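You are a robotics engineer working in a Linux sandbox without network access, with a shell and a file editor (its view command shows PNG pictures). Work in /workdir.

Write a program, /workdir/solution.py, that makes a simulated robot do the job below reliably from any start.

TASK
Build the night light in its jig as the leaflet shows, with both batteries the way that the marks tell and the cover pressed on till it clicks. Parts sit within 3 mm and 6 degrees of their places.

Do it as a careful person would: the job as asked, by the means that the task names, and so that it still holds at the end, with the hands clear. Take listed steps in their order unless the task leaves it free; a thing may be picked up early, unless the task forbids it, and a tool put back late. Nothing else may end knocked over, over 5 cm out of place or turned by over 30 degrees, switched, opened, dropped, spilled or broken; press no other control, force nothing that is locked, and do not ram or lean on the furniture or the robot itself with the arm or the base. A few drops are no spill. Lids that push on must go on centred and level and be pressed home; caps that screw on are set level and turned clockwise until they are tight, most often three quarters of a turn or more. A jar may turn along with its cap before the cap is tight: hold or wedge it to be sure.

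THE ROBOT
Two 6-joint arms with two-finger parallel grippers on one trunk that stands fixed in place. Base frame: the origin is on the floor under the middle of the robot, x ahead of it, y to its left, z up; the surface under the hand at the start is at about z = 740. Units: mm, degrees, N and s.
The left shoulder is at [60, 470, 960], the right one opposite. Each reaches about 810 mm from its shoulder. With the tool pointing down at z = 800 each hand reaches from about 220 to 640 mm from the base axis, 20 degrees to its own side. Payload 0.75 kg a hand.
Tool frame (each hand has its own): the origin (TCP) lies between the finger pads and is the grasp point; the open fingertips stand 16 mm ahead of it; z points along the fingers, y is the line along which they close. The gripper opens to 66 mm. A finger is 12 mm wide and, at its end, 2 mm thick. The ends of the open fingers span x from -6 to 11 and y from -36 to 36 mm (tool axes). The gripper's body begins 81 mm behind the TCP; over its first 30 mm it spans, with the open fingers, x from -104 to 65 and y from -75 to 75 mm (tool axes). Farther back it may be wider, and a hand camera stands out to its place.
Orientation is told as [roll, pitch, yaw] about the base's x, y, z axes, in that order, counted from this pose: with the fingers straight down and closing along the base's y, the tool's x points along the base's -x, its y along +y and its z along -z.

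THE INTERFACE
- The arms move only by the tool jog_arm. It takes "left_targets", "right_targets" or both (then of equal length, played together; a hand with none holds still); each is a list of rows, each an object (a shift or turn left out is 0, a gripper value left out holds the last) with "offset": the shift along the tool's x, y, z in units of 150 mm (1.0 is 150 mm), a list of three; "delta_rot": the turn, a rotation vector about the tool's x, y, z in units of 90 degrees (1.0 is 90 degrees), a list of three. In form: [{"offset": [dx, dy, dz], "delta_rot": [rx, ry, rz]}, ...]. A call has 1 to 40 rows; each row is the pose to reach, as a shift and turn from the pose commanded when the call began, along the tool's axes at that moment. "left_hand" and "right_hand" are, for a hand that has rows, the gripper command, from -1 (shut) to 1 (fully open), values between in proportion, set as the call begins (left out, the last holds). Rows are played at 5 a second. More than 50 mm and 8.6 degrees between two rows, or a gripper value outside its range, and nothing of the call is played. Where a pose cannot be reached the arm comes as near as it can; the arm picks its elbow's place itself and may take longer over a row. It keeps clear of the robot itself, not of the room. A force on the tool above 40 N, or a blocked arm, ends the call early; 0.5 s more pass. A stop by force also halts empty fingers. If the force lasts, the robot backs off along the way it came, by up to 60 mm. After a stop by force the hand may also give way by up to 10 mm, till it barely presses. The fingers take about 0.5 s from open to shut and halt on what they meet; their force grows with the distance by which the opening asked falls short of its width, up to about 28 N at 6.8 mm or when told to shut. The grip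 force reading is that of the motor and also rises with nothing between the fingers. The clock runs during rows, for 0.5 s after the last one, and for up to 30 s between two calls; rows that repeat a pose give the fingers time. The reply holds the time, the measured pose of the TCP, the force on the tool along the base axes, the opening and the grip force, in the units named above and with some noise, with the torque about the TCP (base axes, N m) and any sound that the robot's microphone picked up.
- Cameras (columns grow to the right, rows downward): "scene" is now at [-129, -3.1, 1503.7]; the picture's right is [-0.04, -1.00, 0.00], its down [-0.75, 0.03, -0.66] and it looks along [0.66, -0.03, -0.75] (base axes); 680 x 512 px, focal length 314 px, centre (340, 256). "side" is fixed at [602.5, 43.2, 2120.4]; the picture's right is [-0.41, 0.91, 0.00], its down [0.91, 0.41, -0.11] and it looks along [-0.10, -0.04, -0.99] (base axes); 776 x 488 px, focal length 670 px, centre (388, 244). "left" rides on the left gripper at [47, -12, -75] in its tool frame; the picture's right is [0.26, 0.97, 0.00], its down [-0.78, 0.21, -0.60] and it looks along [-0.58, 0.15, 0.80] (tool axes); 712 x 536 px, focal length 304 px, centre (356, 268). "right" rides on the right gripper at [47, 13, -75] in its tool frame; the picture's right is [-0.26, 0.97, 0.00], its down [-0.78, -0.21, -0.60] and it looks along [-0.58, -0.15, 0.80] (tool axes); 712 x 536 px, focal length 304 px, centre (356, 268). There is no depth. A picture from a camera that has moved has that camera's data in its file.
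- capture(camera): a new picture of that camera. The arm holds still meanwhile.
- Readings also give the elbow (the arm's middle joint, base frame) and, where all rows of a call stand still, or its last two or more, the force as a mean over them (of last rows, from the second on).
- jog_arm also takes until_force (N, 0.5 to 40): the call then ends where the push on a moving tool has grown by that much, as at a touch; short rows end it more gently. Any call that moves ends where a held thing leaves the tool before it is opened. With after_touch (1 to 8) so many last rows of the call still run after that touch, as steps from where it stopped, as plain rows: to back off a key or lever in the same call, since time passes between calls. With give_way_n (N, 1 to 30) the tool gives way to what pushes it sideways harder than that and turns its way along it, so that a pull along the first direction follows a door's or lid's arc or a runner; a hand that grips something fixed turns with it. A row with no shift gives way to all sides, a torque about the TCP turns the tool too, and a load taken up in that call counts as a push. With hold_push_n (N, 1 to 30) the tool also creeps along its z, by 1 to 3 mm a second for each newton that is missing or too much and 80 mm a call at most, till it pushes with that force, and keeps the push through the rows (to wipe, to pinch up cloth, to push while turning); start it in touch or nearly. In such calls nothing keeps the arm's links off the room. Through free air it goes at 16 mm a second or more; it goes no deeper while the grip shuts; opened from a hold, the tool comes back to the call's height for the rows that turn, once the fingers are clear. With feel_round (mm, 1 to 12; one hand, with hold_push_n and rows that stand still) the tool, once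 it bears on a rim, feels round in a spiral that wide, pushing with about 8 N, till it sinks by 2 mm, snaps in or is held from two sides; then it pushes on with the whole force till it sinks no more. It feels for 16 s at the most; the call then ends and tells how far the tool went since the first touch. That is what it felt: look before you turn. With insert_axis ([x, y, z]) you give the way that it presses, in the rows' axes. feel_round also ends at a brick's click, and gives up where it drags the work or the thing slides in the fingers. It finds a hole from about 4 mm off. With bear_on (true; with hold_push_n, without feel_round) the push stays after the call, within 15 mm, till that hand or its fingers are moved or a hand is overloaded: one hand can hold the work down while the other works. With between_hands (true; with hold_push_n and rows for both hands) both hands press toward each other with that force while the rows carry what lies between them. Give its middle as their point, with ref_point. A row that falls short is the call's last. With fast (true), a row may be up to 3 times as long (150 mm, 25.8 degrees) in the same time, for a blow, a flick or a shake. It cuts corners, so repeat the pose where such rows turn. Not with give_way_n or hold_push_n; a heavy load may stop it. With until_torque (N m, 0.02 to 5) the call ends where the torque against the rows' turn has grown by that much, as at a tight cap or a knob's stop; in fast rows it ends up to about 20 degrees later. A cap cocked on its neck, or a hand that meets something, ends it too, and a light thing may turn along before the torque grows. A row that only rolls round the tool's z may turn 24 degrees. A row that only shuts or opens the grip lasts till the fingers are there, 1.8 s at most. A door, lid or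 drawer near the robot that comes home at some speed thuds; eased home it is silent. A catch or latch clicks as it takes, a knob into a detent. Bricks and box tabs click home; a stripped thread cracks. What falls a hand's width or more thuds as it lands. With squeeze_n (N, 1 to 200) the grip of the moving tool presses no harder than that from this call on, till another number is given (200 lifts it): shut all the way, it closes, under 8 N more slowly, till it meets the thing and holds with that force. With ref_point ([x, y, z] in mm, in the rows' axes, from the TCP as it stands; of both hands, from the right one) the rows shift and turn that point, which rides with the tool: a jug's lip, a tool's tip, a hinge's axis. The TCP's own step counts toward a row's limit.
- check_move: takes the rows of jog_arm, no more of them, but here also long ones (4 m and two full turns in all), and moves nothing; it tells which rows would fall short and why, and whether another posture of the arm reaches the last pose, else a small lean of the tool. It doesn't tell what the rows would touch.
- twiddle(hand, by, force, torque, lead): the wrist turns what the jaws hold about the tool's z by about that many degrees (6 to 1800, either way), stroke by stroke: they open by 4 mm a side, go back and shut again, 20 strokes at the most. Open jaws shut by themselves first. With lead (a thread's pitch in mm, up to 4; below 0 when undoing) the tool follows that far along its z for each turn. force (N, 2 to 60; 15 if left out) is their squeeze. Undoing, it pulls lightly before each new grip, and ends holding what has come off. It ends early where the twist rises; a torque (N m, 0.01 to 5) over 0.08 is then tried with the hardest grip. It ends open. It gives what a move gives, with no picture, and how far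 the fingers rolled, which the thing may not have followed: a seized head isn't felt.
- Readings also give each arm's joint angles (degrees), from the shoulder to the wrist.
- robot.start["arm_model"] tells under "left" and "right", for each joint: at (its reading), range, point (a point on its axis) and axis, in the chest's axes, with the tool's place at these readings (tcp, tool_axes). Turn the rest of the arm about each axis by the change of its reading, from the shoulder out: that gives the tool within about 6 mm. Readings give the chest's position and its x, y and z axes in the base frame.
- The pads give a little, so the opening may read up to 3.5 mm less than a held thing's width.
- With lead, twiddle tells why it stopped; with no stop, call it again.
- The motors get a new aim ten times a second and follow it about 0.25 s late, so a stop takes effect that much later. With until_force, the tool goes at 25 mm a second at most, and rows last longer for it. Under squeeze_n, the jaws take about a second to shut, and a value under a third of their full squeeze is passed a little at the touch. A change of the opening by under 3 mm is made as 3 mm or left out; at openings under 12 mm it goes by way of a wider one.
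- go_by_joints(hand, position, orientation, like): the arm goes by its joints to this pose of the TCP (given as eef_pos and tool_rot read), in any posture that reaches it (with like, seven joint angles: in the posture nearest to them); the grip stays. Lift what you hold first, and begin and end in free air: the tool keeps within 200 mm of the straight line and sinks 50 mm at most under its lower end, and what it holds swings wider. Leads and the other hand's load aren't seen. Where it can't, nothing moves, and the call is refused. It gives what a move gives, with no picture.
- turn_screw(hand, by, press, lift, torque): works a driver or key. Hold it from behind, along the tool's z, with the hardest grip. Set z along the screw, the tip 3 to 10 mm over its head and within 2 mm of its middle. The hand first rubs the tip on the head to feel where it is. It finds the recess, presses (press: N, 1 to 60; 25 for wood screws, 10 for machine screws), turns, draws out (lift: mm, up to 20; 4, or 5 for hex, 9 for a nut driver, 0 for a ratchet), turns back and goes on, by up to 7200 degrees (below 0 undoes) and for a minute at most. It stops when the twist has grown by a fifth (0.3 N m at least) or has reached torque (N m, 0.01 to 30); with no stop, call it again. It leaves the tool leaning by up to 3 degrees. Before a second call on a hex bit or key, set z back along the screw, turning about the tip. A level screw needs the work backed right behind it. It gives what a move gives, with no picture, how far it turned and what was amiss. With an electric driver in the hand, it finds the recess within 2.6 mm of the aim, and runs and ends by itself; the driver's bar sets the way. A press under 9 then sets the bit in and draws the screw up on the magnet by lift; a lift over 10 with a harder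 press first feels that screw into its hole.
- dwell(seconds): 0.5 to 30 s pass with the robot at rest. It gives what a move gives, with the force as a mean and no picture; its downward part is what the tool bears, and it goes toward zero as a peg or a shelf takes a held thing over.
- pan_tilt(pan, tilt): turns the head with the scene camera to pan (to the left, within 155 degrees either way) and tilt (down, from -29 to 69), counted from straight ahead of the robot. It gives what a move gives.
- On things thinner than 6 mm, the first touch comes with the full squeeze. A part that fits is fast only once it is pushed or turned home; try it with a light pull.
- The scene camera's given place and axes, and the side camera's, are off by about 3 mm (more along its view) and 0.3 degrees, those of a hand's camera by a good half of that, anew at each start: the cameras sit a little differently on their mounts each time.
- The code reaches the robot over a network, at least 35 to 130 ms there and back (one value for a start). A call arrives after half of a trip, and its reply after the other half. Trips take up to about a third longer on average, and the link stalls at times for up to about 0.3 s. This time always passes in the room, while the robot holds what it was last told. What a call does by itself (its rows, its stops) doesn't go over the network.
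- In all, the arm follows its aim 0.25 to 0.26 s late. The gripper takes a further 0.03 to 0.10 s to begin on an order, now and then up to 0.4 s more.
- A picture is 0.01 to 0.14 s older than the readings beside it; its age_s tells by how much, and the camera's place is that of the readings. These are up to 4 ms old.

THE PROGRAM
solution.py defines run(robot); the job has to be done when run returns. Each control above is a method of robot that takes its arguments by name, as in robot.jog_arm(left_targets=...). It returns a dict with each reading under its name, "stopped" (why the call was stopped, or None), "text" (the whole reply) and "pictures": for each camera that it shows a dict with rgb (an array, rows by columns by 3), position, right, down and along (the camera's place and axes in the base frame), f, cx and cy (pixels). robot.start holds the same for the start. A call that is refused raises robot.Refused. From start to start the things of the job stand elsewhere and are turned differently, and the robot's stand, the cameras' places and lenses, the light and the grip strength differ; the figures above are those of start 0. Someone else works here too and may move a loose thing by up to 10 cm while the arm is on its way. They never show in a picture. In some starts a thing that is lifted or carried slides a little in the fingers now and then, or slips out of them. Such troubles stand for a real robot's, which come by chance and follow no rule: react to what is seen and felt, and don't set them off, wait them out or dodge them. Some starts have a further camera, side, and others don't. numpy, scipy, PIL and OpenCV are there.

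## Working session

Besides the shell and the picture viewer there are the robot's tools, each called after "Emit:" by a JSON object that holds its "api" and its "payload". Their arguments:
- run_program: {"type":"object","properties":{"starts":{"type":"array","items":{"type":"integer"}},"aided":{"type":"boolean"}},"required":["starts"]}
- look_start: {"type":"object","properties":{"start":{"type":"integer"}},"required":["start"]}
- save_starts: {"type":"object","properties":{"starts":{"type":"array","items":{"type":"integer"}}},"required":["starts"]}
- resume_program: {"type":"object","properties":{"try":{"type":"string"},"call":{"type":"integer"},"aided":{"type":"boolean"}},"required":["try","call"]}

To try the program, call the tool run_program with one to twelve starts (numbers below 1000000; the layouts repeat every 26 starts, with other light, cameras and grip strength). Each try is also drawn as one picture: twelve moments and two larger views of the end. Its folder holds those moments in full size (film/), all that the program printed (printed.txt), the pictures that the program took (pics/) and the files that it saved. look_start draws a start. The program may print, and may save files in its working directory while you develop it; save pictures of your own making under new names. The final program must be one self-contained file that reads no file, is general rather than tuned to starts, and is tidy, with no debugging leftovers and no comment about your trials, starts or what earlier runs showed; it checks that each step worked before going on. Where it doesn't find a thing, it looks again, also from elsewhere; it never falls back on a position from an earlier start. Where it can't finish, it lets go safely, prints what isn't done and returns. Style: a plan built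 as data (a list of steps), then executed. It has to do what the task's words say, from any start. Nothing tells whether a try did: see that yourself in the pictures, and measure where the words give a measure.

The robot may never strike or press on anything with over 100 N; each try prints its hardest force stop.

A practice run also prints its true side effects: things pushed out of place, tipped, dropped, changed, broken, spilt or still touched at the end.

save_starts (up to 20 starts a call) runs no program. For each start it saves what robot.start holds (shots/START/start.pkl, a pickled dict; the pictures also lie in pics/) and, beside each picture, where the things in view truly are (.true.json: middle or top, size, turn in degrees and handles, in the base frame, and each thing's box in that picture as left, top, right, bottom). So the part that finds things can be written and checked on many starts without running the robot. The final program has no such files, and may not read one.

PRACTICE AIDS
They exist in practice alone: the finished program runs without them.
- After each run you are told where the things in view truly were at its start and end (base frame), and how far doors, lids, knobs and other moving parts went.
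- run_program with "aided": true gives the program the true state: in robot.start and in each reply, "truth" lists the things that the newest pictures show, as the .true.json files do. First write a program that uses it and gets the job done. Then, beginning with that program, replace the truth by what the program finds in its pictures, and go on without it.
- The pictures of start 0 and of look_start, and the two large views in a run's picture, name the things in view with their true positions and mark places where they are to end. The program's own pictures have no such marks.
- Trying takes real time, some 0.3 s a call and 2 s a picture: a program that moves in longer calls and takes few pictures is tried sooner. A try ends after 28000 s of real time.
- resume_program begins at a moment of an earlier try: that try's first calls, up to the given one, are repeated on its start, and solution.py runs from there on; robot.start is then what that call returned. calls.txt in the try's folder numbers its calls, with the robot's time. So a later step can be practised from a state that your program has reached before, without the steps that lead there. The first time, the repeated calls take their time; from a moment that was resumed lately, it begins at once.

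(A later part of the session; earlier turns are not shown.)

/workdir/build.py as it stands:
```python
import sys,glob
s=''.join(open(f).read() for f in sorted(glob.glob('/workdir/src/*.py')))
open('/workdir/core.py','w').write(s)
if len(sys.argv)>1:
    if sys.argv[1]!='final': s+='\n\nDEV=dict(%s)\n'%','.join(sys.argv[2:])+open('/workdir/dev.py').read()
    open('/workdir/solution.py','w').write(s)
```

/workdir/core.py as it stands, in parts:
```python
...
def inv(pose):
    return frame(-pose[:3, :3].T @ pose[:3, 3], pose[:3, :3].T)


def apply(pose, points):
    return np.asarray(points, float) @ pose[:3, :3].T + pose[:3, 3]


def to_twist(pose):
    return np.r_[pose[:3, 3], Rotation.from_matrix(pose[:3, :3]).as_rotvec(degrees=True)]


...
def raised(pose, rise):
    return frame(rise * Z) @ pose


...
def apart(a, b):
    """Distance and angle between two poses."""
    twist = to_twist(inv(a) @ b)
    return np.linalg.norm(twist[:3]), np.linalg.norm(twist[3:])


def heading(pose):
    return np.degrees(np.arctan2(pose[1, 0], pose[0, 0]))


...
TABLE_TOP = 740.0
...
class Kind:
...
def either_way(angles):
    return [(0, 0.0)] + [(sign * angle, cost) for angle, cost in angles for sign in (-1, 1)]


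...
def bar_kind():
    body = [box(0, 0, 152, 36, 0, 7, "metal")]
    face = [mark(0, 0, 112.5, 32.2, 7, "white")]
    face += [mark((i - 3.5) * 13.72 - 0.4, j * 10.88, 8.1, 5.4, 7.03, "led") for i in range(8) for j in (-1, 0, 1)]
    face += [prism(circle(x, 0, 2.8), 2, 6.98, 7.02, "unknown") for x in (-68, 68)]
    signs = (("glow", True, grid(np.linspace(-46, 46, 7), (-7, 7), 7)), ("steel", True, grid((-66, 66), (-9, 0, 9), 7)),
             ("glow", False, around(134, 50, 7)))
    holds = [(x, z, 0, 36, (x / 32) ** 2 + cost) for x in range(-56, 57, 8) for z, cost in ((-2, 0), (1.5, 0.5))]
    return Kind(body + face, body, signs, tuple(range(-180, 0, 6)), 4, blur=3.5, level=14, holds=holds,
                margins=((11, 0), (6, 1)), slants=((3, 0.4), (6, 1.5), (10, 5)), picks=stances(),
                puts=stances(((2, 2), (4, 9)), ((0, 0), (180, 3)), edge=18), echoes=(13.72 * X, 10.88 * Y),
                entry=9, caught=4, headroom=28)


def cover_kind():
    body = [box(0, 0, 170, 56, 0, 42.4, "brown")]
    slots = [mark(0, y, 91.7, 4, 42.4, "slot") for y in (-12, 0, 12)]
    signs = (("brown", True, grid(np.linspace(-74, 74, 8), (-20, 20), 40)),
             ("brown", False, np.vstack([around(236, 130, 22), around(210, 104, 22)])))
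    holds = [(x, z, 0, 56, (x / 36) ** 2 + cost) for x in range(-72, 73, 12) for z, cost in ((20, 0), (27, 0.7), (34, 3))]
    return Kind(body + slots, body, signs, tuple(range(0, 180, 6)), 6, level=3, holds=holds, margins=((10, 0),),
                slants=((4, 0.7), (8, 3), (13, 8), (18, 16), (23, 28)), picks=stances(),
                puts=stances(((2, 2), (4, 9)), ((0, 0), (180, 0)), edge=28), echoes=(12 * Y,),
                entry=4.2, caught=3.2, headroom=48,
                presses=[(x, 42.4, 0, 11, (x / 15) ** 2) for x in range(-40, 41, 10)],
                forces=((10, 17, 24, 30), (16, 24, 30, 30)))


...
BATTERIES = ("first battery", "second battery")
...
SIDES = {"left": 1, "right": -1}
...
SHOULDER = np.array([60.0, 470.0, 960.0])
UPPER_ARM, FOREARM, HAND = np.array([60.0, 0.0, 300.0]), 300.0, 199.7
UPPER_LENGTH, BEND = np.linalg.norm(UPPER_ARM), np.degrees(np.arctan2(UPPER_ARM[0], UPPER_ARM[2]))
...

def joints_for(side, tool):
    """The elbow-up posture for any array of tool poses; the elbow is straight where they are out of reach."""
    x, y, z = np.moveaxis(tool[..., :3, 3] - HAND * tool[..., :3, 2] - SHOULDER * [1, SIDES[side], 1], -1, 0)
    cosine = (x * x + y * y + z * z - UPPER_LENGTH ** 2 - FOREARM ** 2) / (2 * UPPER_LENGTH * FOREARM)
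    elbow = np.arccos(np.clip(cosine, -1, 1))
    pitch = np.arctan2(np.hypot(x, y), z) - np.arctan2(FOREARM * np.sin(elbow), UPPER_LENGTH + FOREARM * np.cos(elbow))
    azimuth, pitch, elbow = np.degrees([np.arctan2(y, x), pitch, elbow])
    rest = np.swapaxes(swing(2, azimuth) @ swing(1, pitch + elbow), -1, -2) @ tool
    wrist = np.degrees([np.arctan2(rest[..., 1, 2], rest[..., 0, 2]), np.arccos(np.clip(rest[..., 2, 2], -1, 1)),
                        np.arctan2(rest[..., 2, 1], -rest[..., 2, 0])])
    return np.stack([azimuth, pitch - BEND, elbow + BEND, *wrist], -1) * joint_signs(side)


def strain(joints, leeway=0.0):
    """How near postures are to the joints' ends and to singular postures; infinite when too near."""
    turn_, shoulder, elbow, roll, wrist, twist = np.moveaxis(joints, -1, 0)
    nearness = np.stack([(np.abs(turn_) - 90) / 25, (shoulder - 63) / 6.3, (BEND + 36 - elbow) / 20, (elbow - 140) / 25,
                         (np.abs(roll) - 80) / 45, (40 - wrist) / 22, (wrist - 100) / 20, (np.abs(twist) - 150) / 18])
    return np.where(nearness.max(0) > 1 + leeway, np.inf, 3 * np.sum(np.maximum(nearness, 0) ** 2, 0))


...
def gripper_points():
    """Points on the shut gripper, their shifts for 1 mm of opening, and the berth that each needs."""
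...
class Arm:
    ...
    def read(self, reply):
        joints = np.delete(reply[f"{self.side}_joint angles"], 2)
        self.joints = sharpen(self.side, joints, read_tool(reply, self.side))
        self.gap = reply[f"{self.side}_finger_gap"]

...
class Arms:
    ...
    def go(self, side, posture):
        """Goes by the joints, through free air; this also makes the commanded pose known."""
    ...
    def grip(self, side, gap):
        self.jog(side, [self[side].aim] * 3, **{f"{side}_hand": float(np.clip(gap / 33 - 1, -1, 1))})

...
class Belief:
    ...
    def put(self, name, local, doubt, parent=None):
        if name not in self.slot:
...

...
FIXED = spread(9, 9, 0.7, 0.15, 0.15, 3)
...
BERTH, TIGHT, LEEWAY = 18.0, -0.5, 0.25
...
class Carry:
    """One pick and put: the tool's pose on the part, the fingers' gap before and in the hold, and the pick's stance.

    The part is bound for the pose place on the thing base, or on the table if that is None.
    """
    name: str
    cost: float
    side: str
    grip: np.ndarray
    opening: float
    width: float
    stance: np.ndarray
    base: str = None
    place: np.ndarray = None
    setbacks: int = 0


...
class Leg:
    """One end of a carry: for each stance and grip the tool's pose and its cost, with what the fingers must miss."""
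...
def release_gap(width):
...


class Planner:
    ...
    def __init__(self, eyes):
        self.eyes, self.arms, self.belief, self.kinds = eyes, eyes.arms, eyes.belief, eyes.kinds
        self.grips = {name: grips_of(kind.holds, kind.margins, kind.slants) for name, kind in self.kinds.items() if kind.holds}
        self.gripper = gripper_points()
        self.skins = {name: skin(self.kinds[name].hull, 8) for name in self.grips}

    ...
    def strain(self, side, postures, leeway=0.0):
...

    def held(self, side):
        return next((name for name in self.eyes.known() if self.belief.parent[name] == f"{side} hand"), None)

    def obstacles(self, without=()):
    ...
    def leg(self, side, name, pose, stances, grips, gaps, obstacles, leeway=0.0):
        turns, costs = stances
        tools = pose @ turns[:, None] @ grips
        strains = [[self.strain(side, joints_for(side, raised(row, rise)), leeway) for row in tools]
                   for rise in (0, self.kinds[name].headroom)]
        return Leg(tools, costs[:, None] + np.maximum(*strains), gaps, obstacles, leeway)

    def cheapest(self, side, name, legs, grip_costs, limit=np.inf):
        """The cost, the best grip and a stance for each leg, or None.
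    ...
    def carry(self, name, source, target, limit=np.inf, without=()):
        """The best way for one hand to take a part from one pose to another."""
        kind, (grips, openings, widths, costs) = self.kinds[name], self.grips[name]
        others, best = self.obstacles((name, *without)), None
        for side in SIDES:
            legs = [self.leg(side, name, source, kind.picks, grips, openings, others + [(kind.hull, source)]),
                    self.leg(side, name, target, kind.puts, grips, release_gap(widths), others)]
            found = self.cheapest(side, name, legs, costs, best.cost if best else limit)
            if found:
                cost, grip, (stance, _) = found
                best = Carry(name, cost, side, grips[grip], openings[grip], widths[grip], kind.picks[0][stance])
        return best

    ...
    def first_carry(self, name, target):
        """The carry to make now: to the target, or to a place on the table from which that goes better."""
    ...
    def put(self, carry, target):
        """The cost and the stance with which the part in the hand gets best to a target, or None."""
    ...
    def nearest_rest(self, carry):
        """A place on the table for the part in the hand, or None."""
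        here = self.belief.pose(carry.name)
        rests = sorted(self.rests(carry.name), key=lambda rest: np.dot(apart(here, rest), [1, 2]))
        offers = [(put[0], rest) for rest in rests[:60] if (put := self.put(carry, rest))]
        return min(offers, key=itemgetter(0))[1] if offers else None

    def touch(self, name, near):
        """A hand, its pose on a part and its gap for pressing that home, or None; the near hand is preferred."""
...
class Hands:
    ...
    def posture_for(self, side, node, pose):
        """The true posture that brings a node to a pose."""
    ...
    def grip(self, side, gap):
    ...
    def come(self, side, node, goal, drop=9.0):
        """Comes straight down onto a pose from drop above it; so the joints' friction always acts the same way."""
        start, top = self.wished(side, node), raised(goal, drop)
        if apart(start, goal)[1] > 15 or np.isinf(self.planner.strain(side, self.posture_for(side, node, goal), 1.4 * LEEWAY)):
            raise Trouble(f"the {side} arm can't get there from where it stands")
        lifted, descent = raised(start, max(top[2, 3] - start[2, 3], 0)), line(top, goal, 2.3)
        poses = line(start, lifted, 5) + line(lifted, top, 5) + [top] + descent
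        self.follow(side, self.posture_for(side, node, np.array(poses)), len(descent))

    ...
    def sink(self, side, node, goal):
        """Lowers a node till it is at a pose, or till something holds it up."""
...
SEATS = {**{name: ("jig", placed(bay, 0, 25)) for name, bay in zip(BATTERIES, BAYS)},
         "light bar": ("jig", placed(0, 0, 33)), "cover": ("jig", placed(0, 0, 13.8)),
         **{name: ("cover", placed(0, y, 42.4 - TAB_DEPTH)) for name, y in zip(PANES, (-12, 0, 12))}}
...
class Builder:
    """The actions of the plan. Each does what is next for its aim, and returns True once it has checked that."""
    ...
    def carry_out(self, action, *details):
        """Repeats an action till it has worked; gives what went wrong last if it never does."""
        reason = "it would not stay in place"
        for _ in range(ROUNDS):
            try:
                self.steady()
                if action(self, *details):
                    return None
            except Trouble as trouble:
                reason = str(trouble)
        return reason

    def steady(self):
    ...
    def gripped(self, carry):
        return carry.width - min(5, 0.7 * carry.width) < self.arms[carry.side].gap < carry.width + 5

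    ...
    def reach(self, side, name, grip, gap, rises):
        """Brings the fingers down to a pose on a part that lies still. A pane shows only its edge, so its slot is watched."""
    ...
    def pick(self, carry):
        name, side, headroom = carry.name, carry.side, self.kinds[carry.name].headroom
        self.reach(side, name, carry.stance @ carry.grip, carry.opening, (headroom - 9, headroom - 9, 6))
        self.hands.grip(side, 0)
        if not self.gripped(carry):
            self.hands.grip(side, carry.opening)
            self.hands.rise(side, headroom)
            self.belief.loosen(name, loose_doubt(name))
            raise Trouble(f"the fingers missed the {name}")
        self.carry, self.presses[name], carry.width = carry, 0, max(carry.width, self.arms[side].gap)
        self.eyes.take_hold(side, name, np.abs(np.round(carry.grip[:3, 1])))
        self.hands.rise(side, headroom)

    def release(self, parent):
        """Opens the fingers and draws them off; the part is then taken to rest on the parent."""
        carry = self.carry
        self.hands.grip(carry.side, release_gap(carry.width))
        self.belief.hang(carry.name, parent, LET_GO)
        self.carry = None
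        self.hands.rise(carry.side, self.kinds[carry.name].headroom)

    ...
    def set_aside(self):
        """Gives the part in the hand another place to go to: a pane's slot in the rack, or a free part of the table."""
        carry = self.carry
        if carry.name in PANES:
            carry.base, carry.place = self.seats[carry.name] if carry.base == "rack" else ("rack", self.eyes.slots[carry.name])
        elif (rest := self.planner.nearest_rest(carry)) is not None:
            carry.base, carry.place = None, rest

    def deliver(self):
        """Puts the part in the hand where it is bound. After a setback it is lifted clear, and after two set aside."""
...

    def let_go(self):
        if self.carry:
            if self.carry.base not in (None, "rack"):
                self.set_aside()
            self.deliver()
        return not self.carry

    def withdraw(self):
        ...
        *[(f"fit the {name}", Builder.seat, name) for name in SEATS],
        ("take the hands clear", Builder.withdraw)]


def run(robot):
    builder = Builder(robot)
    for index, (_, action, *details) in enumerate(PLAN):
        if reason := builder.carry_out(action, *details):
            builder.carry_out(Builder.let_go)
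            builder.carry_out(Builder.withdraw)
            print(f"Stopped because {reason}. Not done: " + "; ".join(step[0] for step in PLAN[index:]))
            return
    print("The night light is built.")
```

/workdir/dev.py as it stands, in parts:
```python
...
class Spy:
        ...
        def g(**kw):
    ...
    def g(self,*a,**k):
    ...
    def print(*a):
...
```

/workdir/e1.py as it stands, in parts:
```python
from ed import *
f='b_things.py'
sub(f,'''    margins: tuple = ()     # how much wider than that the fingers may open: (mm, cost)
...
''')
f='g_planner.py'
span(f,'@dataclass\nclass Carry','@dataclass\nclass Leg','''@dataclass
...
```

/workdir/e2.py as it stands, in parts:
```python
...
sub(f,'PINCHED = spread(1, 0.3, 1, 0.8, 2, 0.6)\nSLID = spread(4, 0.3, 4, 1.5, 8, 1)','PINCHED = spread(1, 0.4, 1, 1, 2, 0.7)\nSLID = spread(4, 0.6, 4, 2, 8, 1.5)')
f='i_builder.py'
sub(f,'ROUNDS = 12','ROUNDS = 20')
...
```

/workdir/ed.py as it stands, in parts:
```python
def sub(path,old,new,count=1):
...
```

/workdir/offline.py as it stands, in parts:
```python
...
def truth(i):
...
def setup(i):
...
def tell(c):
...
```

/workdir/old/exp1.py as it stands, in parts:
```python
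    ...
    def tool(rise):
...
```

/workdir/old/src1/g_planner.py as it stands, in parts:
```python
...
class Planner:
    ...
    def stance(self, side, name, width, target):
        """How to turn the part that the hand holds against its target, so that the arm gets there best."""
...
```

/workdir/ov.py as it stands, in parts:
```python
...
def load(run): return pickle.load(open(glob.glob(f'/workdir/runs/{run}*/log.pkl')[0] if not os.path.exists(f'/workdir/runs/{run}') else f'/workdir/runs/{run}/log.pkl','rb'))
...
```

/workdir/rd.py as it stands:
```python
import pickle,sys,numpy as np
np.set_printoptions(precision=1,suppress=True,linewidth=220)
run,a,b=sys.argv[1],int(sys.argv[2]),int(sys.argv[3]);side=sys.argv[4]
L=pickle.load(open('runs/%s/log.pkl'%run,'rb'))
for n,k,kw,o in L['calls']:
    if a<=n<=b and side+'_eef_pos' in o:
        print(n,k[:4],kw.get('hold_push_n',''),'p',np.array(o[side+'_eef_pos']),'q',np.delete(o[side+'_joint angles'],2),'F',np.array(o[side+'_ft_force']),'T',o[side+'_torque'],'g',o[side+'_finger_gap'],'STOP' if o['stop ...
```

```bash
cd /workdir && cat > t_plan.py <<'E'
from offline import *
import sys,resource
def qs(p,c,src,goal):
    if c is None: return ''
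    c.base=None
    a=joints_for(c.side,src@c.stance@c.grip)
    leg=p.leg(c.side,c.name,goal,p.kinds[c.name].puts,c.grip[None],release_gap(np.array([c.width])),p.obstacles((c.name,)))
    f=p.cheapest(c.side,c.name,[leg],np.zeros(1));q=joints_for(c.side,leg.tools[f[2][0],0])
    return '[%.0f/%.0f > %.0f/%.0f]'%(a[1],a[2],q[1],q[2])
for i in map(int,sys.argv[1:]):
    s,arms,b,k,e,p,J=setup(i);print('==',i,J)
    t0=time.time()
    bats=sorted([n for n in BATTERIES if n in b.local],key=lambda n:-b.pose(n)[1,3])
    for n,pose in zip(BATTERIES,[b.pose(n) for n in bats]): b.put(n,pose,FIXED)
    for n,(base,place) in SEATS.items():
        if n not in b.local: continue
        goal=b.pose(base)@place
        src=b.pose(n);c=p.first_carry(n,goal);txt=tell(c)+(qs(p,c,src,goal if c.place is None else c.place) if c else '');worst=c.cost if c else 99
        if c and c.place is not None: b.put(n,c.place,FIXED);r=c.place;c=p.first_carry(n,goal);txt+=' -> '+tell(c)+qs(p,c,r,goal);worst=max(worst,c.cost if c else 99)
        if worst>float(os.environ.get('C',7)): print('  ',n[:8],src[:2,3],'%.0f'%heading(src),txt)
        b.put(n,goal,FIXED)
        if k[n].presses:
            t=p.touch(n,'left')
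            if t is None: print('   NO TOUCH',n)
            elif os.environ.get('T'): print('   touch',n,t[0],'tip',apply(t[1],[3,0,16]),'axis',t[1][:3,2]*10,'q',joints_for(t[0],goal@t[1]))
    if time.time()-t0>25: print('   time %.1f'%(time.time()-t0))
E
python - <<'E'
from ed import *
sub('d_arms','''    nearness = np.stack([(np.abs(turn_) - 90) / 25, (shoulder - 63) / 6.3, (BEND + 36 - elbow) / 20, (elbow - 140) / 25,
                         (np.abs(roll) - 80) / 45, (40 - wrist) / 22, (wrist - 100) / 20, (np.abs(twist) - 150) / 18])
    return np.where(nearness.max(0) > 1 + leeway, np.inf, 3 * np.sum(np.maximum(nearness, 0) ** 2, 0))''',
'''    nearness = np.stack([(np.abs(turn_) - 90) / 25, (shoulder - 60) / 8.5, (BEND + 36 - elbow) / 20, (elbow - 140) / 25,
                         (np.abs(roll) - 80) / 45, (40 - wrist) / 22, (wrist - 100) / 20, (np.abs(twist) - 150) / 18])
    squares = np.maximum(nearness, 0) ** 2
    return np.where(nearness.max(0) > 1 + leeway, np.inf, 3 * squares.sum(0) + 20 * squares[1] ** 3)''')
E
cat ed.py; python build.py; python t_plan.py 6 8 14 15
```

```text
def sub(path,old,new,count=1):
    path='/workdir/src/'+path;s=open(path).read();assert old in s,(path,old[:60]);open(path,'w').write(s.replace(old,new,count))
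def span(path,a,b,new):
    path='/workdir/src/'+path;s=open(path).read();i=s.index(a);j=s.index(b,i) if b else len(s);open(path,'w').write(s[:i]+new+s[j:])
== 6 (590.0, 0.0)
   cover [670. 260.] -90 left w56/66 cost 7.6 along -58 z 19 lean 36 cam up roll 8 [65/41 > 65/40]
   sun pane [ 665. -250.] -90 right w3/20 cost 11.6 along 37 z 85 lean -54 cam up roll 4 [67/37 > 64/34]
== 8 (590.0, -50.0)
   sun pane [ 665. -300.] -90 right w3/20 cost 7.1 along 27 z 92 lean -54 cam up roll 4 [66/37 > 60/41]
== 14 (590.0, -50.0)
   cover [454.6 209.1] 73 right w56/66 cost 7.3 along -70 z 23 lean 36 cam down roll 0 [66/45 > 62/47]
   sun pane [ 665. -300.] -90 right w3/20 cost 7.1 along 27 z 92 lean -54 cam up roll 4 [66/37 > 60/41]
== 15 (590.0, -50.0)
   second b [471.  79.] -175 right w14/25 cost 7.0 along 2 z -0 lean -36 cam down roll -12 [66/45 > 63/47]
   sun pane [ 665. -300.] -90 right w3/20 cost 7.1 along 27 z 92 lean -54 cam up roll 4 [66/37 > 60/41]Traceback (most recent call last):
  File "<stdin>", line 2, in <module>
  File "/workdir/ed.py", line 2, in sub
    path='/workdir/src/'+path;s=open(path).read();assert old in s,(path,old[:60]);open(path,'w').write(s.replace(old,new,count))
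                                ~~~~^^^^^^
FileNotFoundError: [Errno 2] No such file or directory: '/workdir/src/d_arms'
```

```bash
cd /workdir && cat > ed.py <<'E'
def _p(path): return '/workdir/src/'+path+('' if path.endswith('.py') else '.py')
def sub(path,old,new,count=1):
    path=_p(path);s=open(path).read();assert old in s,(path,old[:60]);open(path,'w').write(s.replace(old,new,count))
def span(path,a,b,new):
    path=_p(path);s=open(path).read();i=s.index(a);j=s.index(b,i) if b else len(s);open(path,'w').write(s[:i]+new+s[j:])
E
python - <<'E'
from ed import *
sub('d_arms','''    nearness = np.stack([(np.abs(turn_) - 90) / 25, (shoulder - 63) / 6.3, (BEND + 36 - elbow) / 20, (elbow - 140) / 25,
                         (np.abs(roll) - 80) / 45, (40 - wrist) / 22, (wrist - 100) / 20, (np.abs(twist) - 150) / 18])
    return np.where(nearness.max(0) > 1 + leeway, np.inf, 3 * np.sum(np.maximum(nearness, 0) ** 2, 0))''',
'''    nearness = np.stack([(np.abs(turn_) - 90) / 25, (shoulder - 60) / 8.5, (BEND + 36 - elbow) / 20, (elbow - 140) / 25,
                         (np.abs(roll) - 80) / 45, (40 - wrist) / 22, (wrist - 100) / 20, (np.abs(twist) - 150) / 18])
    squares = np.maximum(nearness, 0) ** 2
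    return np.where(nearness.max(0) > 1 + leeway, np.inf, 3 * squares.sum(0) + 20 * squares[1] ** 3)''')
E
python build.py; C=4 T=1 python t_plan.py 6 8 14 15
```

```text
== 6 (590.0, 0.0)
   first ba [453.  90.] 44 left w14/25 cost 5.6 along 2 z -0 lean 36 cam up roll 0 [60/57 > 62/50]
   touch first battery left tip [-1.3 -2.  10. ] axis [ 6.7  1.5 -7.3] q [30.6 63.8 47.4 44.5 45.2 90.3]
   second b [ 473. -106.] 133 right w14/25 cost 5.6 along -2 z -0 lean -30 cam up roll 0 [59/57 > 63/46]
   touch second battery right tip [-2.  -2.8  9.2] axis [-5.   2.7 -8.2] q [ 35.3  61.7  47.6  22.6  41.3 107.3]
   light ba [600. 260.] -90 left w36/47 cost 8.7 along -53 z 3 lean 45 cam up roll 6 [54/71 > 65/45]
   cover [670. 260.] -90 left w56/66 cost 9.5 along -70 z 26 lean 36 cam up roll 8 [64/42 > 62/44]
   NO TOUCH cover
   meadow p [ 535. -250.] -90 right w3/20 cost 4.9 along 27 z 44 lean -48 cam up roll 0 [44/88 > 64/38]
   mountain [ 600. -250.] -90 right w3/20 cost 6.3 along 37 z 59 lean -54 cam up roll 0 [55/65 > 64/38]
   sun pane [ 665. -250.] -90 right w3/20 cost 14.1 along 47 z 97 lean -54 cam up roll 4 [65/38 > 61/37]
== 8 (590.0, -50.0)
   first ba [412.  53.] 42 left w14/25 cost 0.6 along 0 z -5 lean 0 cam up roll 0 REST [340.   0.] -60[53/63 > 54/61] -> right w14/25 cost 6.0 along -2 z -0 lean -36 cam up roll 0 [49/80 > 64/47]
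   touch first battery right tip [-2.4 -2.9  9.6] axis [-5.9  2.5 -7.7] q [34.2 62.1 49.1 33.5 38.8 97.5]
   touch second battery right tip [-1.6 -1.8  8.8] axis [-4.1  1.9 -8.9] q [ 31.8  59.5  48.9  18.6  50.2 109.9]
   light ba [600. 210.] -90 left w36/47 cost 2.4 along -7 z 3 lean 12 cam down roll 0 REST [340.   0.] -60[61/45 > 45/81] -> right w36/47 cost 7.2 along 45 z 5 lean -42 cam down roll 0 [49/84 > 64/46]
   touch cover right tip [17.3  0.  45.7] axis [-6.7  0.  -7.4] q [25.8 65.3 38.8 42.8 62.4 99.8]
   sun pane [ 665. -300.] -90 right w3/20 cost 8.4 along 27 z 92 lean -48 cam up roll 4 [64/38 > 61/36]
== 14 (590.0, -50.0)
   first ba [662. 211.] -12 left w14/25 cost 1.9 along 2 z -3 lean 24 cam down roll 0 REST [340. -60.] -30[61/49 > 52/69] -> right w14/25 cost 6.0 along -2 z -0 lean -36 cam up roll 0 [53/72 > 64/47]
   touch first battery right tip [-2.4 -2.9  9.6] axis [-5.9  2.5 -7.7] q [34.2 62.1 49.1 33.5 38.8 97.5]
   second b [446. -53.] 100 right w14/25 cost 5.7 along -1 z -2 lean -12 cam up roll -6 [63/44 > 61/46]
   touch second battery right tip [-1.6 -1.8  8.8] axis [-4.1  1.9 -8.9] q [ 31.8  59.5  48.9  18.6  50.2 109.9]
   light ba [600. 210.] -90 left w36/47 cost 2.4 along -7 z 3 lean 12 cam down roll 0 REST [340.   0.] -60[61/45 > 45/81] -> right w36/47 cost 7.2 along 45 z 5 lean -42 cam down roll 0 [49/84 > 64/46]
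   touch cover right tip [17.3  0.  45.7] axis [-6.7  0.  -7.4] q [25.8 65.3 38.8 42.8 62.4 99.8]
   sun pane [ 665. -300.] -90 right w3/20 cost 8.4 along 27 z 92 lean -48 cam up roll 4 [64/38 > 61/36]
== 15 (590.0, -50.0)
   first ba [491. 163.] -173 left w14/25 cost 0.6 along 0 z -5 lean 0 cam up roll 0 REST [340. 120.] -150[50/69 > 37/96] -> right w14/25 cost 7.4 along 2 z -0 lean -36 cam down roll 0 [59/59 > 63/48]
   touch first battery right tip [-2.4 -2.9  9.6] axis [-5.9  2.5 -7.7] q [34.2 62.1 49.1 33.5 38.8 97.5]
   touch second battery right tip [-1.6 -1.8  8.8] axis [-4.1  1.9 -8.9] q [ 31.8  59.5  48.9  18.6  50.2 109.9]
   light ba [600. 210.] -90 left w36/47 cost 2.9 along -15 z 3 lean 18 cam down roll 0 REST [ 340. -120.] -60[59/51 > 62/48] -> right w36/47 cost 7.2 along 45 z 5 lean -42 cam down roll 0 [41/103 > 64/46]
   touch cover right tip [17.3  0.  45.7] axis [-6.7  0.  -7.4] q [25.8 65.3 38.8 42.8 62.4 99.8]
   sun pane [ 665. -300.] -90 right w3/20 cost 8.4 along 27 z 92 lean -48 cam up roll 4 [64/38 > 61/36]
```

```bash
cd /workdir && grep -B14 -m1 "can't get there" runs/019_start28/dev.txt | grep -v '^ look' | sed 's/  */ /g' | cut -c1-170; echo;  grep -B14 -m1 "can't get there" runs/019_start50/dev.txt | grep -v '^ look' | sed 's/  */ /g' | cut -c1-170; echo; grep -B8 -m1 "can't get there" runs/019_start32/dev.txt | grep -v '^ look' | sed 's/  */ /g' | cut -c1-170; grep "plan cover" runs/019_start28/dev.txt; grep "plan second" runs/019_start50/dev.txt
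```

```text
 ~63 cover True 1.00 of 603 s1.3 moved [ 0.1 -0.4 0.1 -0.1 0.1 0. ] vs truth [-6. 9. -0.4] 0.5
 ~trim [ 11.3 -4.4 -36.3 -0.4 -0. 0. ]
 ~64 cover True 0.98 of 668 s1.0 moved [ 0.1 -0.2 0.1 -0.1 0.1 0. ] vs truth [-5.9 9. -0.4] 0.5
 ~trim [ 1.9 -1.8 -7.5 0.1 -0.1 0.2]
 gap 55.9 F 32.8 off plan [ 0.5 0.7 -2.1 -0. -0.1 0.2]
 - insert #198
 ~travel #199 right [ 420. -468. 1035.] q [ 0. 0. 95. 0. 85. 0.]
 ~travel #200 left [533. 27. 829.] q [ 40. 61. 35. 9. 66. 127.]
 ~travel #201 right [505. -78. 886.] q [ 37. 34. 80. 19. 38. -55.]
 ?65 cover True 1.00 of 299 s3.9 / 1.00 of 298 s2.4 moved [ 0.6 -2.3 0.3 -5.6 -0. 0.2] vs truth [-2.3 8.7 -0.5] 0.4
 ~66 cover True 0.95 of 799 s3.0 moved [-1.3 -0.1 0.4 -0.6 0.1 -0.1] vs truth [-2.2 8.5 -0.1] 0.4
 TROUBLE #203 the left arm can't get there from where it stands

 ~whiter 0.21
 ~trim [ 0.6 8.8 -21.4 -0.6 -0.3 0. ]
 ~29 second battery True 0.86 of 63 s1.3 moved [ 0.2 -0. -0.7 0. 1. -0.2] vs truth [ 2.3 -1.5 0.8] -0.3
 ?whiter 0.08 look 29
 ~trim [ 1.4 2.1 -5.5 0.4 0.2 0. ]
 gap 12.6 F 33.0 off plan [-0. 0. -0.3 0.3 0.2 0.1]
 - insert #100
 ~travel #101 right [543. -43. 812.] q [ 39. 62. 39. 11. 64. 124.]
 ~travel #102 left [548. 62. 844.] q [ 28. 53. 59. 53. 55. -49.]
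 ?30 second battery False 0.54 of 19 s0.8 / 0.82 of 16 s1.1 moved [0. 0. 0. 0. 0. 0.] vs truth [ 2. -2.5 1. ] -1.5
 ~31 second battery True 0.81 of 70 s2.3 moved [ 0.3 -0.4 -2.1 -0.2 8. 0.5] vs truth [ 0.9 -2.6 -1.8] -0.2
 TROUBLE #104 the right arm can't get there from where it stands

 ~47 light bar True 0.99 of 526 s0.8 moved [ 0.1 0.1 -0.2 0.1 -0. 0. ] vs truth [2. 0.4 0.5] -0.1
 misfit 47 over 21.6 beside 8.1 [ 3.9 6.9 20. 2.1 -1.2 -0. ] vs truth [2. 0.4 0.5] -0.1
 peck [ 1. 1.4 13.9 0.4 -0.4 -0.1]
 ~48 light bar True 0.99 of 380 s0.6 moved [ 0.2 -0.2 1. -0. -0.6 -0.1] vs truth [2.4 0.1 0.4] -0.2
 ~49 light bar True 0.98 of 491 s1.0 moved [-0.2 -0.1 -0.3 0.1 0.1 -0. ] vs truth [2.8 0.4 0.4] -0.2
 misfit 49 over 16.0 beside 1.9 [ 0.8 1.6 14.9 0.5 -0.9 -0.1] vs truth [2.8 0.4 0.4] -0.2
 TROUBLE #141 the left arm can't get there from where it stands
   plan cover left w56/66 cost 6.5 along 11 z 18 lean -25 cam up roll 8  (0 s)
   plan cover left w56/66 cost 1.3 along 22 z 22 lean -30 cam up roll 0  (0 s)
   plan second battery right w14/25 cost 5.4 along 3 z -3 lean -18 cam up roll 18  (0 s)
```

```bash
cd /workdir && cat > an_s.py <<'E'
import pickle,sys,glob,numpy as np
from core import *
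np.set_printoptions(precision=1,suppress=True,linewidth=220)
for d in sorted(sum((glob.glob('runs/%s*'%a) for a in sys.argv[1:]),[])):
    try: L=pickle.load(open(d+'/log.pkl','rb'))
    except: continue
    last={}
    for l in L['looks']:
        st=l.get('after') or l['before'];c=st['extra']['carry']
        if c and st['belief']['parent'][c['name']]==c['side']+' hand':
            key=(c['name'],round(c['cost'],3));last.setdefault(key,[]).append((c,st['belief']['local'][c['name']]))
    for (name,_),v in last.items():
        c,hold=v[min(len(v)-1,5)];g=c['grip'];slant=np.degrees(np.arcsin(g[2,1]));now=np.degrees(np.arcsin(inv(hold)[2,1]));tip=apply(g,[3,0,16])
        if abs(slant)>1 or name=='cover': print(d[5:],name,'slant %.0f now %.1f'%(slant,now),'tipz %.0f along %.0f'%(tip[2],tip[0]),'lean %.0f'%np.degrees(np.arctan2(g[0,2],-g[2,2])),'off',to_twist(hold@g))
E
python an_s.py 018 019
```

```text
018_start26 cover slant 0 now 0.2 tipz 23 along 13 lean -42 off [ 1.8  0.2 -0.   0.3 -0.1 -0. ]
018_start36 cover slant 0 now 0.4 tipz 23 along 13 lean -42 off [ 2.1  0.  -0.5  0.4 -0.1  0.2]
018_start39 cover slant 0 now 0.4 tipz 22 along -2 lean -30 off [ 2.2  0.1 -1.2  0.3  0.1  0.3]
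019_start28 cover slant -8 now 1.2 tipz 18 along 11 lean -18 off [ 2.   2.1 -0.6  8.7 -4.6  3.1]
019_start28 cover slant 0 now 0.6 tipz 22 along 22 lean -30 off [ 2.7 -0.  -0.8  0.5  0.3  0.2]
019_start29 light bar slant -6 now -6.0 tipz 3 along -53 lean 42 off [ 1.   0.4 -0.2 -0.  -0.4 -0. ]
019_start29 cover slant 0 now -0.1 tipz 30 along 10 lean -30 off [-1.3 -0.  -0.4 -0.2 -0.5  0.1]
019_start29 cover slant 0 now -0.2 tipz 22 along -2 lean -24 off [ 2.9 -0.1 -0.9 -0.2  0.9 -0.1]
019_start30 cover slant 0 now 1.2 tipz 22 along -2 lean -24 off [ 2.8  0.1 -2.1  1.   0.4  0.6]
019_start30 cover slant 0 now -0.6 tipz 23 along 3 lean 42 off [-3.3 -0.   3.6 -0.6 -0.1 -0.2]
019_start32 light bar slant -6 now -2.4 tipz 3 along -54 lean 36 off [ 1.3  1.  -1.8  3.  -0.3  2. ]
019_start32 cover slant -8 now -3.3 tipz 19 along 70 lean -30 off [ 2.2  1.2 -3.5  4.  -1.3  2.6]
019_start34 light bar slant -10 now -10.4 tipz 2 along -53 lean 42 off [ 1.6  0.9 -0.2 -0.1  0.1 -0.4]
019_start34 cover slant -4 now -2.9 tipz 29 along 69 lean -48 off [ 2.5  0.5 -0.3  1.1 -0.3  0.6]
019_start38 cover slant -18 now -17.8 tipz 26 along 72 lean -6 off [-1.2  1.9 -1.   0.2 -0.2 -0.1]
019_start38 cover slant 0 now -0.4 tipz 22 along -2 lean -24 off [ 1.8  0.  -1.5 -0.4  0.2 -0.1]
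019_start40 light bar slant -6 now -3.2 tipz 3 along -53 lean 42 off [ 2.1  0.9 -2.1  2.3 -0.2  1.7]
019_start42 cover slant -4 now -3.4 tipz 19 along -11 lean 12 off [ 2.   0.7 -0.6  0.6  0.4  0. ]
019_start49 cover slant -4 now -1.4 tipz 21 along -10 lean 30 off [ 2.   0.9 -1.6  2.2 -0.2  1.4]
019_start50 light bar slant -3 now -3.4 tipz -0 along -22 lean 30 off [ 2.3  0.3 -0.6 -0.1  0.1 -0.7]
019_start50 cover slant 0 now -0.9 tipz 23 along 9 lean -42 off [ 2.2 -0.1 -0.5 -1.  -0.2 -0.2]
019_start52 light bar slant -6 now -5.5 tipz 2 along -22 lean 24 off [ 1.9  0.6 -3.7  1.  -0.1 -1. ]
019_start52 cover slant 0 now -0.1 tipz 23 along 9 lean -42 off [ 0.  -0.  -0.9 -0.1 -0.4  0. ]
019_start53 light bar slant -3 now -3.1 tipz 4 along 53 lean -42 off [-1.4  0.2 -3.6  0.   0.1  0.1]
019_start53 cover slant -13 now -2.5 tipz 23 along -70 lean 25 off [-5.3  3.1 -9.1  9.2 -1.  -5.1]
```

```bash
cd /workdir && cat > t_ns.py <<'E'
import core
mk=core.make_kinds
def m():
    k=mk()
    for n in k: k[n].slants=()
    return k
core.make_kinds=m
exec(open('t_plan.py').read())
E
C=5 python t_ns.py 6 8 2>&1 | grep -v "batt\|ba \|second\|pane\|meadow\|mountain"
```

```text
== 6 (590.0, 0.0)
   cover [670. 260.] -90 NONE
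   NO TOUCH cover
== 8 (590.0, -50.0)
   cover [470.5 220.7] -81 left w56/66 cost 0.0 along -0 z 21 lean -6 cam up roll 0 REST [400.   0.] 0[38/89 > 56/53] -> right w56/66 cost 5.1 along -45 z 23 lean 42 cam down roll 0 [48/82 > 64/46]
```

```bash
cd /workdir && python - <<'E'
from ed import *
sub('b_things','slants=((3, 0.4), (6, 1.5), (10, 5))','slants=((3, 1), (6, 5), (10, 12))')
sub('b_things','slants=((4, 0.7), (8, 3), (13, 8), (18, 16), (23, 28))','slants=((4, 1.5), (8, 6), (13, 12), (18, 20), (23, 32))')
sub('b_things','''                presses=[(x, 42.4, 0, 11, (x / 15) ** 2) for x in range(-40, 41, 10)],
                forces=((10, 17, 24, 30), (16, 24, 30, 30)))''','''                presses=presses, forces=((10, 17, 24, 30), (16, 24, 30, 30)))''')
sub('b_things','''    return Kind(body + slots, body, signs''','''    presses = [(x, 42.4, yaw, 12 / np.cos(np.radians(yaw)) - 1, (x / 15) ** 2 + cost)
               for x in range(-30, 31, 10) for yaw, cost in either_way(((22, 0.5), (45, 1.5)))]
    return Kind(body + slots, body, signs''')
sub('d_arms','''def joints_for(side, tool):
    """The elbow-up posture for any array of tool poses; the elbow is straight where they are out of reach."""
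    x, y, z = np.moveaxis(tool[..., :3, 3] - HAND * tool[..., :3, 2] - SHOULDER * [1, SIDES[side], 1], -1, 0)''',
'''def wrist_of(tool):
    return tool[..., :3, 3] - HAND * tool[..., :3, 2]


def joints_for(side, tool):
    """The elbow-up posture for any array of tool poses; the elbow is straight where they are out of reach."""
    x, y, z = np.moveaxis(wrist_of(tool) - SHOULDER * [1, SIDES[side], 1], -1, 0)''')
sub('g_planner','''    The part is bound for the pose place on the thing base, or on the table if that is None.
''','''    The part comes from the pose source and is bound for the pose place on the thing base (None: the table).
''')
sub('g_planner','''    stance: np.ndarray
    base: str = None''','''    stance: np.ndarray
    source: np.ndarray
    base: str = None''')
sub('g_planner','widths[grip], kind.picks[0][stance])','widths[grip], kind.picks[0][stance], source)')
sub('g_planner','''        self.gripper = gripper_points()
''','''        self.gripper, self.shunned = gripper_points(), {side: [] for side in SIDES}
''')
sub('g_planner','''    def held(self, side):''','''    def shun(self, side):
        """Makes postures like an arm's present one dearer, so that a fresh try goes another way."""
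        self.shunned[side].append(wrist_of(self.belief.pose(side)))

    def held(self, side):''')
sub('g_planner','''        return Leg(tools, costs[:, None] + np.maximum(*strains), gaps, obstacles, leeway)''',
'''        dislike = sum(5 * np.exp(-np.sum((wrist_of(tools) - wrist)[..., :2] ** 2, -1) / 30 ** 2) for wrist in self.shunned[side])
        return Leg(tools, costs[:, None] + np.maximum(*strains) + dislike, gaps, obstacles, leeway)''')
sub('g_planner','''        """A place on the table for the part in the hand, or None."""
        here = self.belief.pose(carry.name)
        rests = sorted(self.rests(carry.name), key=lambda rest: np.dot(apart(here, rest), [1, 2]))
        offers = [(put[0], rest) for rest in rests[:60] if (put := self.put(carry, rest))]
        return min(offers, key=itemgetter(0))[1] if offers else None''',
'''        """A free place on the table for the part in the hand, or else the one that it came from."""
        here = self.belief.pose(carry.name)
        rests = sorted(self.rests(carry.name), key=lambda rest: np.dot(apart(here, rest), [1, 2]))
        offers = [(put[0], rest) for rest in rests[:60] if (put := self.put(carry, rest))]
        return min(offers, key=itemgetter(0))[1] if offers else carry.source''')
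sub('i_builder','''        elif (rest := self.planner.nearest_rest(carry)) is not None:
            carry.base, carry.place = None, rest''','''        else:
            carry.base, carry.place = None, self.planner.nearest_rest(carry)''')
sub('i_builder','''                reason = str(trouble)
''','''                reason = str(trouble)
                self.planner.shun(self.last_side)
''')
sub('h_hands','''np.isinf(self.planner.strain(side, self.posture_for(side, node, goal), 1.4 * LEEWAY)):''','''self.planner.strain(side, self.posture_for(side, node, goal), 1.4 * LEEWAY) > 60:''')
sub('i_builder','''    def let_go(self):
        if self.carry:
            if self.carry.base not in (None, "rack"):
                self.set_aside()
            self.deliver()
        return not self.carry
''','''    # -------------------------------- ending

    def put_away(self):
        if self.carry:
            if self.carry.base not in (None, "rack"):
                self.set_aside()
            self.deliver()
        return not self.carry

    def let_down(self):
        """Lowers what is still in the hand till something bears it, and lets it go."""
        if self.carry:
            pose = self.belief.pose(self.carry.name)
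            self.hands.sink(self.carry.side, self.carry.name, raised(pose, TABLE_TOP - pose[2, 3]))
            self.release(None)
        return True
''')
sub('i_builder','''        ("take the hands clear", Builder.withdraw)]
''','''        ("take the hands clear", Builder.withdraw)]
RETREAT = [Builder.put_away, Builder.let_down, Builder.withdraw]
''')
sub('i_builder','''            builder.carry_out(Builder.let_go)
            builder.carry_out(Builder.withdraw)
''','''            for last_action in RETREAT:
                builder.carry_out(last_action)
''')
E
python build.py; C=8 T=1 python t_plan.py 6 8 | grep -v "touch.*batt"; (C=8 python t_plan.py 0 1 2 3 4 5 7 9 10 11 12 > /tmp/a.txt &  C=8 python t_plan.py 13 16 17 18 19 20 21 22 23 24 25 > /tmp/b.txt; wait); cat /tmp/a.txt /tmp/b.txt | tr '\n' '|' | sed 's/|   /\n   /g'
```

```text
== 6 (590.0, 0.0)
   light ba [600. 260.] -90 left w36/47 cost 12.2 along -53 z 3 lean 45 cam up roll 6 [54/71 > 65/45]
   cover [670. 260.] -90 left w56/66 cost 12.5 along -70 z 26 lean 36 cam up roll 8 [64/42 > 62/44]
   touch cover left tip [ 2.8  1.1 46.1] axis [ 6.9  2.8 -6.7] q [ 34.4  61.   50.7  46.3  34.6 115.3]
   sun pane [ 665. -250.] -90 right w3/20 cost 14.1 along 47 z 97 lean -54 cam up roll 4 [65/38 > 61/37]
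== 8 (590.0, -50.0)
   touch cover right tip [-2.2  0.9 45.3] axis [-5.4  2.2 -8.1] q [ 32.1  57.7  51.2  29.5  44.5 127.7]
   sun pane [ 665. -300.] -90 right w3/20 cost 8.4 along 27 z 92 lean -48 cam up roll 4 [64/38 > 61/36]
== 0 (540.0, 0.0)|== 1 (540.0, -100.0)
   cover [ 643. -108.] 98 right w56/66 cost 28.7 along -47 z 27 lean 1 cam down roll 18 [64/39 > 41/83]|== 2 (540.0, 0.0)|== 3 (540.0, -100.0)|== 4 (540.0, 0.0)
   second b [681.  96.] 64 NONE|== 5 (540.0, -100.0)|== 7 (540.0, -100.0)|== 9 (540.0, 0.0)|== 10 (540.0, 0.0)|== 11 (540.0, 0.0)
   second b [487. -14.] 94 right w50/61 cost 8.7 along -0 z -2 lean -12 cam up roll -6 REST [ 340. -180.] -60[62/47 > 38/96] -> right w14/25 cost 1.9 along -2 z -2 lean -30 cam up roll 0 [34/112 > 60/52]|== 12 (540.0, -100.0)
   cover [649. 140.] -109 left w56/66 cost 44.2 along -58 z 25 lean 42 cam up roll 23 [65/39 > 63/43]|== 13 (540.0, 50.0)|== 16 (540.0, 50.0)
   first ba [736. 304.] 103 left w50/61 cost 8.3 along -0 z 0 lean -42 cam down roll -6 REST [400. 120.] 0[64/53 > 38/108] -> left w14/25 cost 0.9 along 1 z -3 lean 18 cam up roll 0 [38/97 > 61/46]|== 17 (540.0, -100.0)|== 18 (540.0, 0.0)|== 19 (540.0, -100.0)|== 20 (540.0, -100.0)
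   cover [ 643. -114.] -95 right w56/66 cost 9.2 along 45 z 28 lean -40 cam down roll 4 [65/44 > 47/79]|== 21 (540.0, 0.0)|== 22 (540.0, 0.0)|== 23 (540.0, 0.0)|== 24 (540.0, 0.0)
   first ba [656. 128.] -98 left w50/56 cost 11.6 along 0 z 0 lean 42 cam up roll -6 REST [340. 120.] 90[64/49 > 56/66] -> left w14/25 cost 1.5 along 2 z -2 lean 36 cam up roll 0 [60/59 > 63/49]|== 25 (540.0, -100.0)|
```

```bash
cd /workdir && sed -n '/seat cover/,/lay_down/p' runs/019_start38/dev.txt | grep -v '^ look' | sed 's/  */ /g' | cut -c1-170; python rd.py 019_start38 183 191 left | cut -c1-140
```

```text
== 7 seat cover #177
 - locate #177
 ~travel #178 left [612. 194. 824.] q [20. 47. 68. 30. 43. 62.]
 ~57 cover True 1.00 of 490 s1.7 moved [ 0.1 0.7 -0.6 0. -0.2 0. ] vs truth [ 0.1 4.2 -0.7] 0.5
 plan cover left w56/66 cost 37.0 along 46 z 25 lean -42 cam up roll 23 (3 s)
 - pick #179
 ~travel #180 left [662. 200. 831.] q [17. 61. 39. 28. 61. 74.]
 ~58 cover True 1.00 of 552 s1.3 moved [ 0. 0.5 0.2 -0.1 0. -0.1] vs truth [-0.1 4.4 -0.5] 0.4
 ~trim [ 13.8 -15. -33.1 -0.1 -0.1 -0.3]
 ~59 cover True 1.00 of 629 s0.3 moved [-0. 0.1 -0. 0. 0. -0. ] vs truth [-0.2 4.4 -0.5] 0.4
 ~trim [ 13.9 -13.2 -31.9 -0.4 -0.1 0.2]
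 ~60 cover True 1.00 of 539 s1.4 moved [ 0.1 -0.1 -0.2 -0.2 0.1 -0. ] vs truth [-0.2 4.5 -0.6] 0.4
 ~trim [ 3.1 -3.5 -5.4 0.2 0.2 0. ]
 TROUBLE #191 the fingers missed the cover
 - locate #191
 ~travel #192 left [611. 191. 826.] q [21. 47. 68. 29. 43. 83.]
 ~61 cover True 1.00 of 472 s0.3 moved [ 0.4 1.9 -0.3 0.3 -0.1 -0.2] vs truth [-0.8 4.4 -0.8] 0.2
 plan cover left w56/66 cost 27.2 along 72 z 26 lean -24 cam up roll 18 REST [340. 120.] -90 (3 s)
 - pick #193
 ~travel #194 left [668. 220. 841.] q [21. 65. 27. 6. 71. 90.]
 ~62 cover True 0.93 of 358 s0.5 moved [ 0.1 -0.1 -0.2 -0.1 -0.1 -0.1] vs truth [-0.7 4.5 -0.9] 0.1
 ~trim [ 2.8 -9.6 -35.7 -0.6 0.1 0.1]
 ~63 cover True 0.94 of 367 s1.0 moved [-0.2 0.1 0. -0.1 -0.1 -0. ] vs truth [-0.8 4.4 -0.9] 0.1
 ~trim [ 2. -11.5 -35.8 0.1 -0.3 -0.2]
 ~64 cover True 0.95 of 368 s0.9 moved [ 0.1 -0.2 0.1 -0. -0. -0. ] vs truth [-0.7 4.4 -0.8] 0.1
 ~trim [ 1.3 -2.2 -6.4 0.1 -0.1 0.2]
 gap 60.1 F 29.4 off plan [-1.2 1.9 -1. 0.2 -0.2 -0.1]
 - lay_down #203
184 jog_  p [662.3 198.7 826.8] q [16.6 61.1 40.5 30.8 59.4 71. ] F [-9.5  2.6  1.8] T [0.08, 0.16, -0.01] g 65.9  
186 jog_  p [664.7 197.4 796.4] q [16.6 63.9 41.3 32.4 55.8 68.9] F [-6.8  2.2  2.5] T [0.04, -0.05, 0.05] g 65.9  
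187 jog_  p [664.9 197.7 793.5] q [16.6 63.9 41.8 32.6 55.  68.3] F [-0.6  0.3  3.2] T [0.05, 0.11, -0.03] g 65.9  
188 jog_  p [664.5 197.8 789.1] q [16.6 64.4 41.6 32.6 55.  68.3] F [-15.3   4.5   3.4] T [-0.01, 0.09, -0.06] g 65.9  
189 jog_  p [666.6 196.4 792.9] q [16.6 64.4 41.2 33.  54.8 68.4] F [ 9.7 -2.1  5. ] T [0.07, 0.52, -0.15] g 61.2  
190 jog_  p [665.8 197.7 788.8] q [16.6 64.6 41.2 32.5 54.9 68.4] F [-14.9   3.6   3. ] T [-0.07, -0.11, -0.01] g 65.9  
191 jog_  p [662.9 199.2 833. ] q [16.6 60.3 41.  30.5 59.4 71.4] F [ 5.8 -1.4 -5.2] T [-0.04, -0.11, -0.01] g 65.9  
```

```bash
cd /workdir && python - <<'E'
from ed import *
sub('i_builder','''< self.arms[carry.side].gap < carry.width + 5''','''< self.arms[carry.side].gap < 1.05 * carry.width + 4.5''')
sub('i_builder','''        self.carry, self.presses[name], carry.width = carry, 0, max(carry.width, self.arms[side].gap)
''','''        self.carry, self.presses[name] = carry, 0
''')
sub('i_builder','''release_gap(carry.width))
        self.belief.hang''','''release_gap(max(carry.width, self.arms[carry.side].gap)))
        self.belief.hang''')
E
python build.py; python - <<'E'
from offline import *
for i in range(26):
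    T=truth(i);o=[]
    for n in ('cover',)+BATTERIES:
        if n in T:
            x,y,z=T[n]['centre'];sy=470*np.sign(y or 1);d=np.hypot(x-60,y-sy);a=(T[n]['yaw']-np.degrees(np.arctan2(y-sy,x-60))+90)%180-90
            o.append('%s (%.0f,%.0f) d%.0f a%.0f'%(n[0],x,y,d,a))
    print(i,*o,sep='  ')
E
```

```text
0  c (620,260) d598 a-68  f (443,81) d546 a27  s (453,10) d605 a41
1  c (643,-108) d686 a66  f (414,-134) d488 a73  s (402,-203) d434 a-25
2  c (654,302) d617 a85  f (532,146) d573 a24  s (478,407) d423 a57
3  c (680,274) d650 a-9  f (423,218) d442 a32  s (365,-81) d494 a-9
4  c (620,260) d598 a-69  f (406,96) d510 a20  s (681,96) d725 a-85
5  c (711,208) d702 a-14  f (406,-64) d533 a77  s (362,58) d511 a3
6  c (670,260) d645 a-71  f (453,90) d547 a88  s (473,-106) d551 a-88
7  c (386,92) d499 a24  f (372,-186) d422 a-52  s (477,-41) d598 a67
8  c (470,224) d478 a-50  f (412,53) d546 a-88  s (437,-106) d524 a70
9  c (666,341) d620 a-68  f (422,299) d400 a13  s (449,-38) d581 a-12
10  c (618,288) d587 a-66  f (442,35) d579 a72  s (420,221) d438 a30
11  c (404,104) d502 a90  f (385,226) d406 a-10  s (487,-14) d625 a47
12  c (649,140) d675 a-80  f (572,321) d533 a-59  s (477,-157) d521 a24
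13  c (620,310) d582 a-74  f (367,121) d465 a26  s (503,353) d458 a-67
14  c (454,207) d474 a-73  f (446,-53) d568 a53  s (662,211) d655 a11
15  c (403,-52) d541 a77  f (471,79) d567 a49  s (491,163) d529 a42
16  c (335,29) d520 a-9  f (620,245) d604 a16  s (736,304) d696 a-63
17  c (553,342) d509 a17  f (418,-95) d518 a71  s (613,-197) d617 a-64
18  c (705,251) d681 a4  f (372,-8) d557 a-80  s (471,149) d521 a-37
19  c (664,111) d703 a-33  f (333,159) d414 a-23  s (618,276) d591 a-81
20  c (643,-114) d683 a54  f (440,-101) d530 a-44  s (360,52) d515 a-77
21  c (677,296) d641 a44  f (457,199) d481 a-67  s (362,-11) d549 a-16
22  c (348,84) d482 a-35  f (451,199) d476 a75  s (432,32) d575 a-9
23  c (326,59) d490 a48  f (692,266) d664 a-8  s (608,252) d590 a-70
24  c (632,301) d596 a-73  f (428,55) d555 a27  s (656,128) d687 a-68
25  c (690,246) d669 a-35  f (426,258) d423 a25  s (394,-29) d553 a32
```

```bash
cd /workdir && : > exp.py && python build.py dev && rm -rf runs/00* runs/01[0-5]* runs/02[01]*; df -h . | tail -1
```

```text
/dev/vda        252G  3.8G   78G   5% /
```

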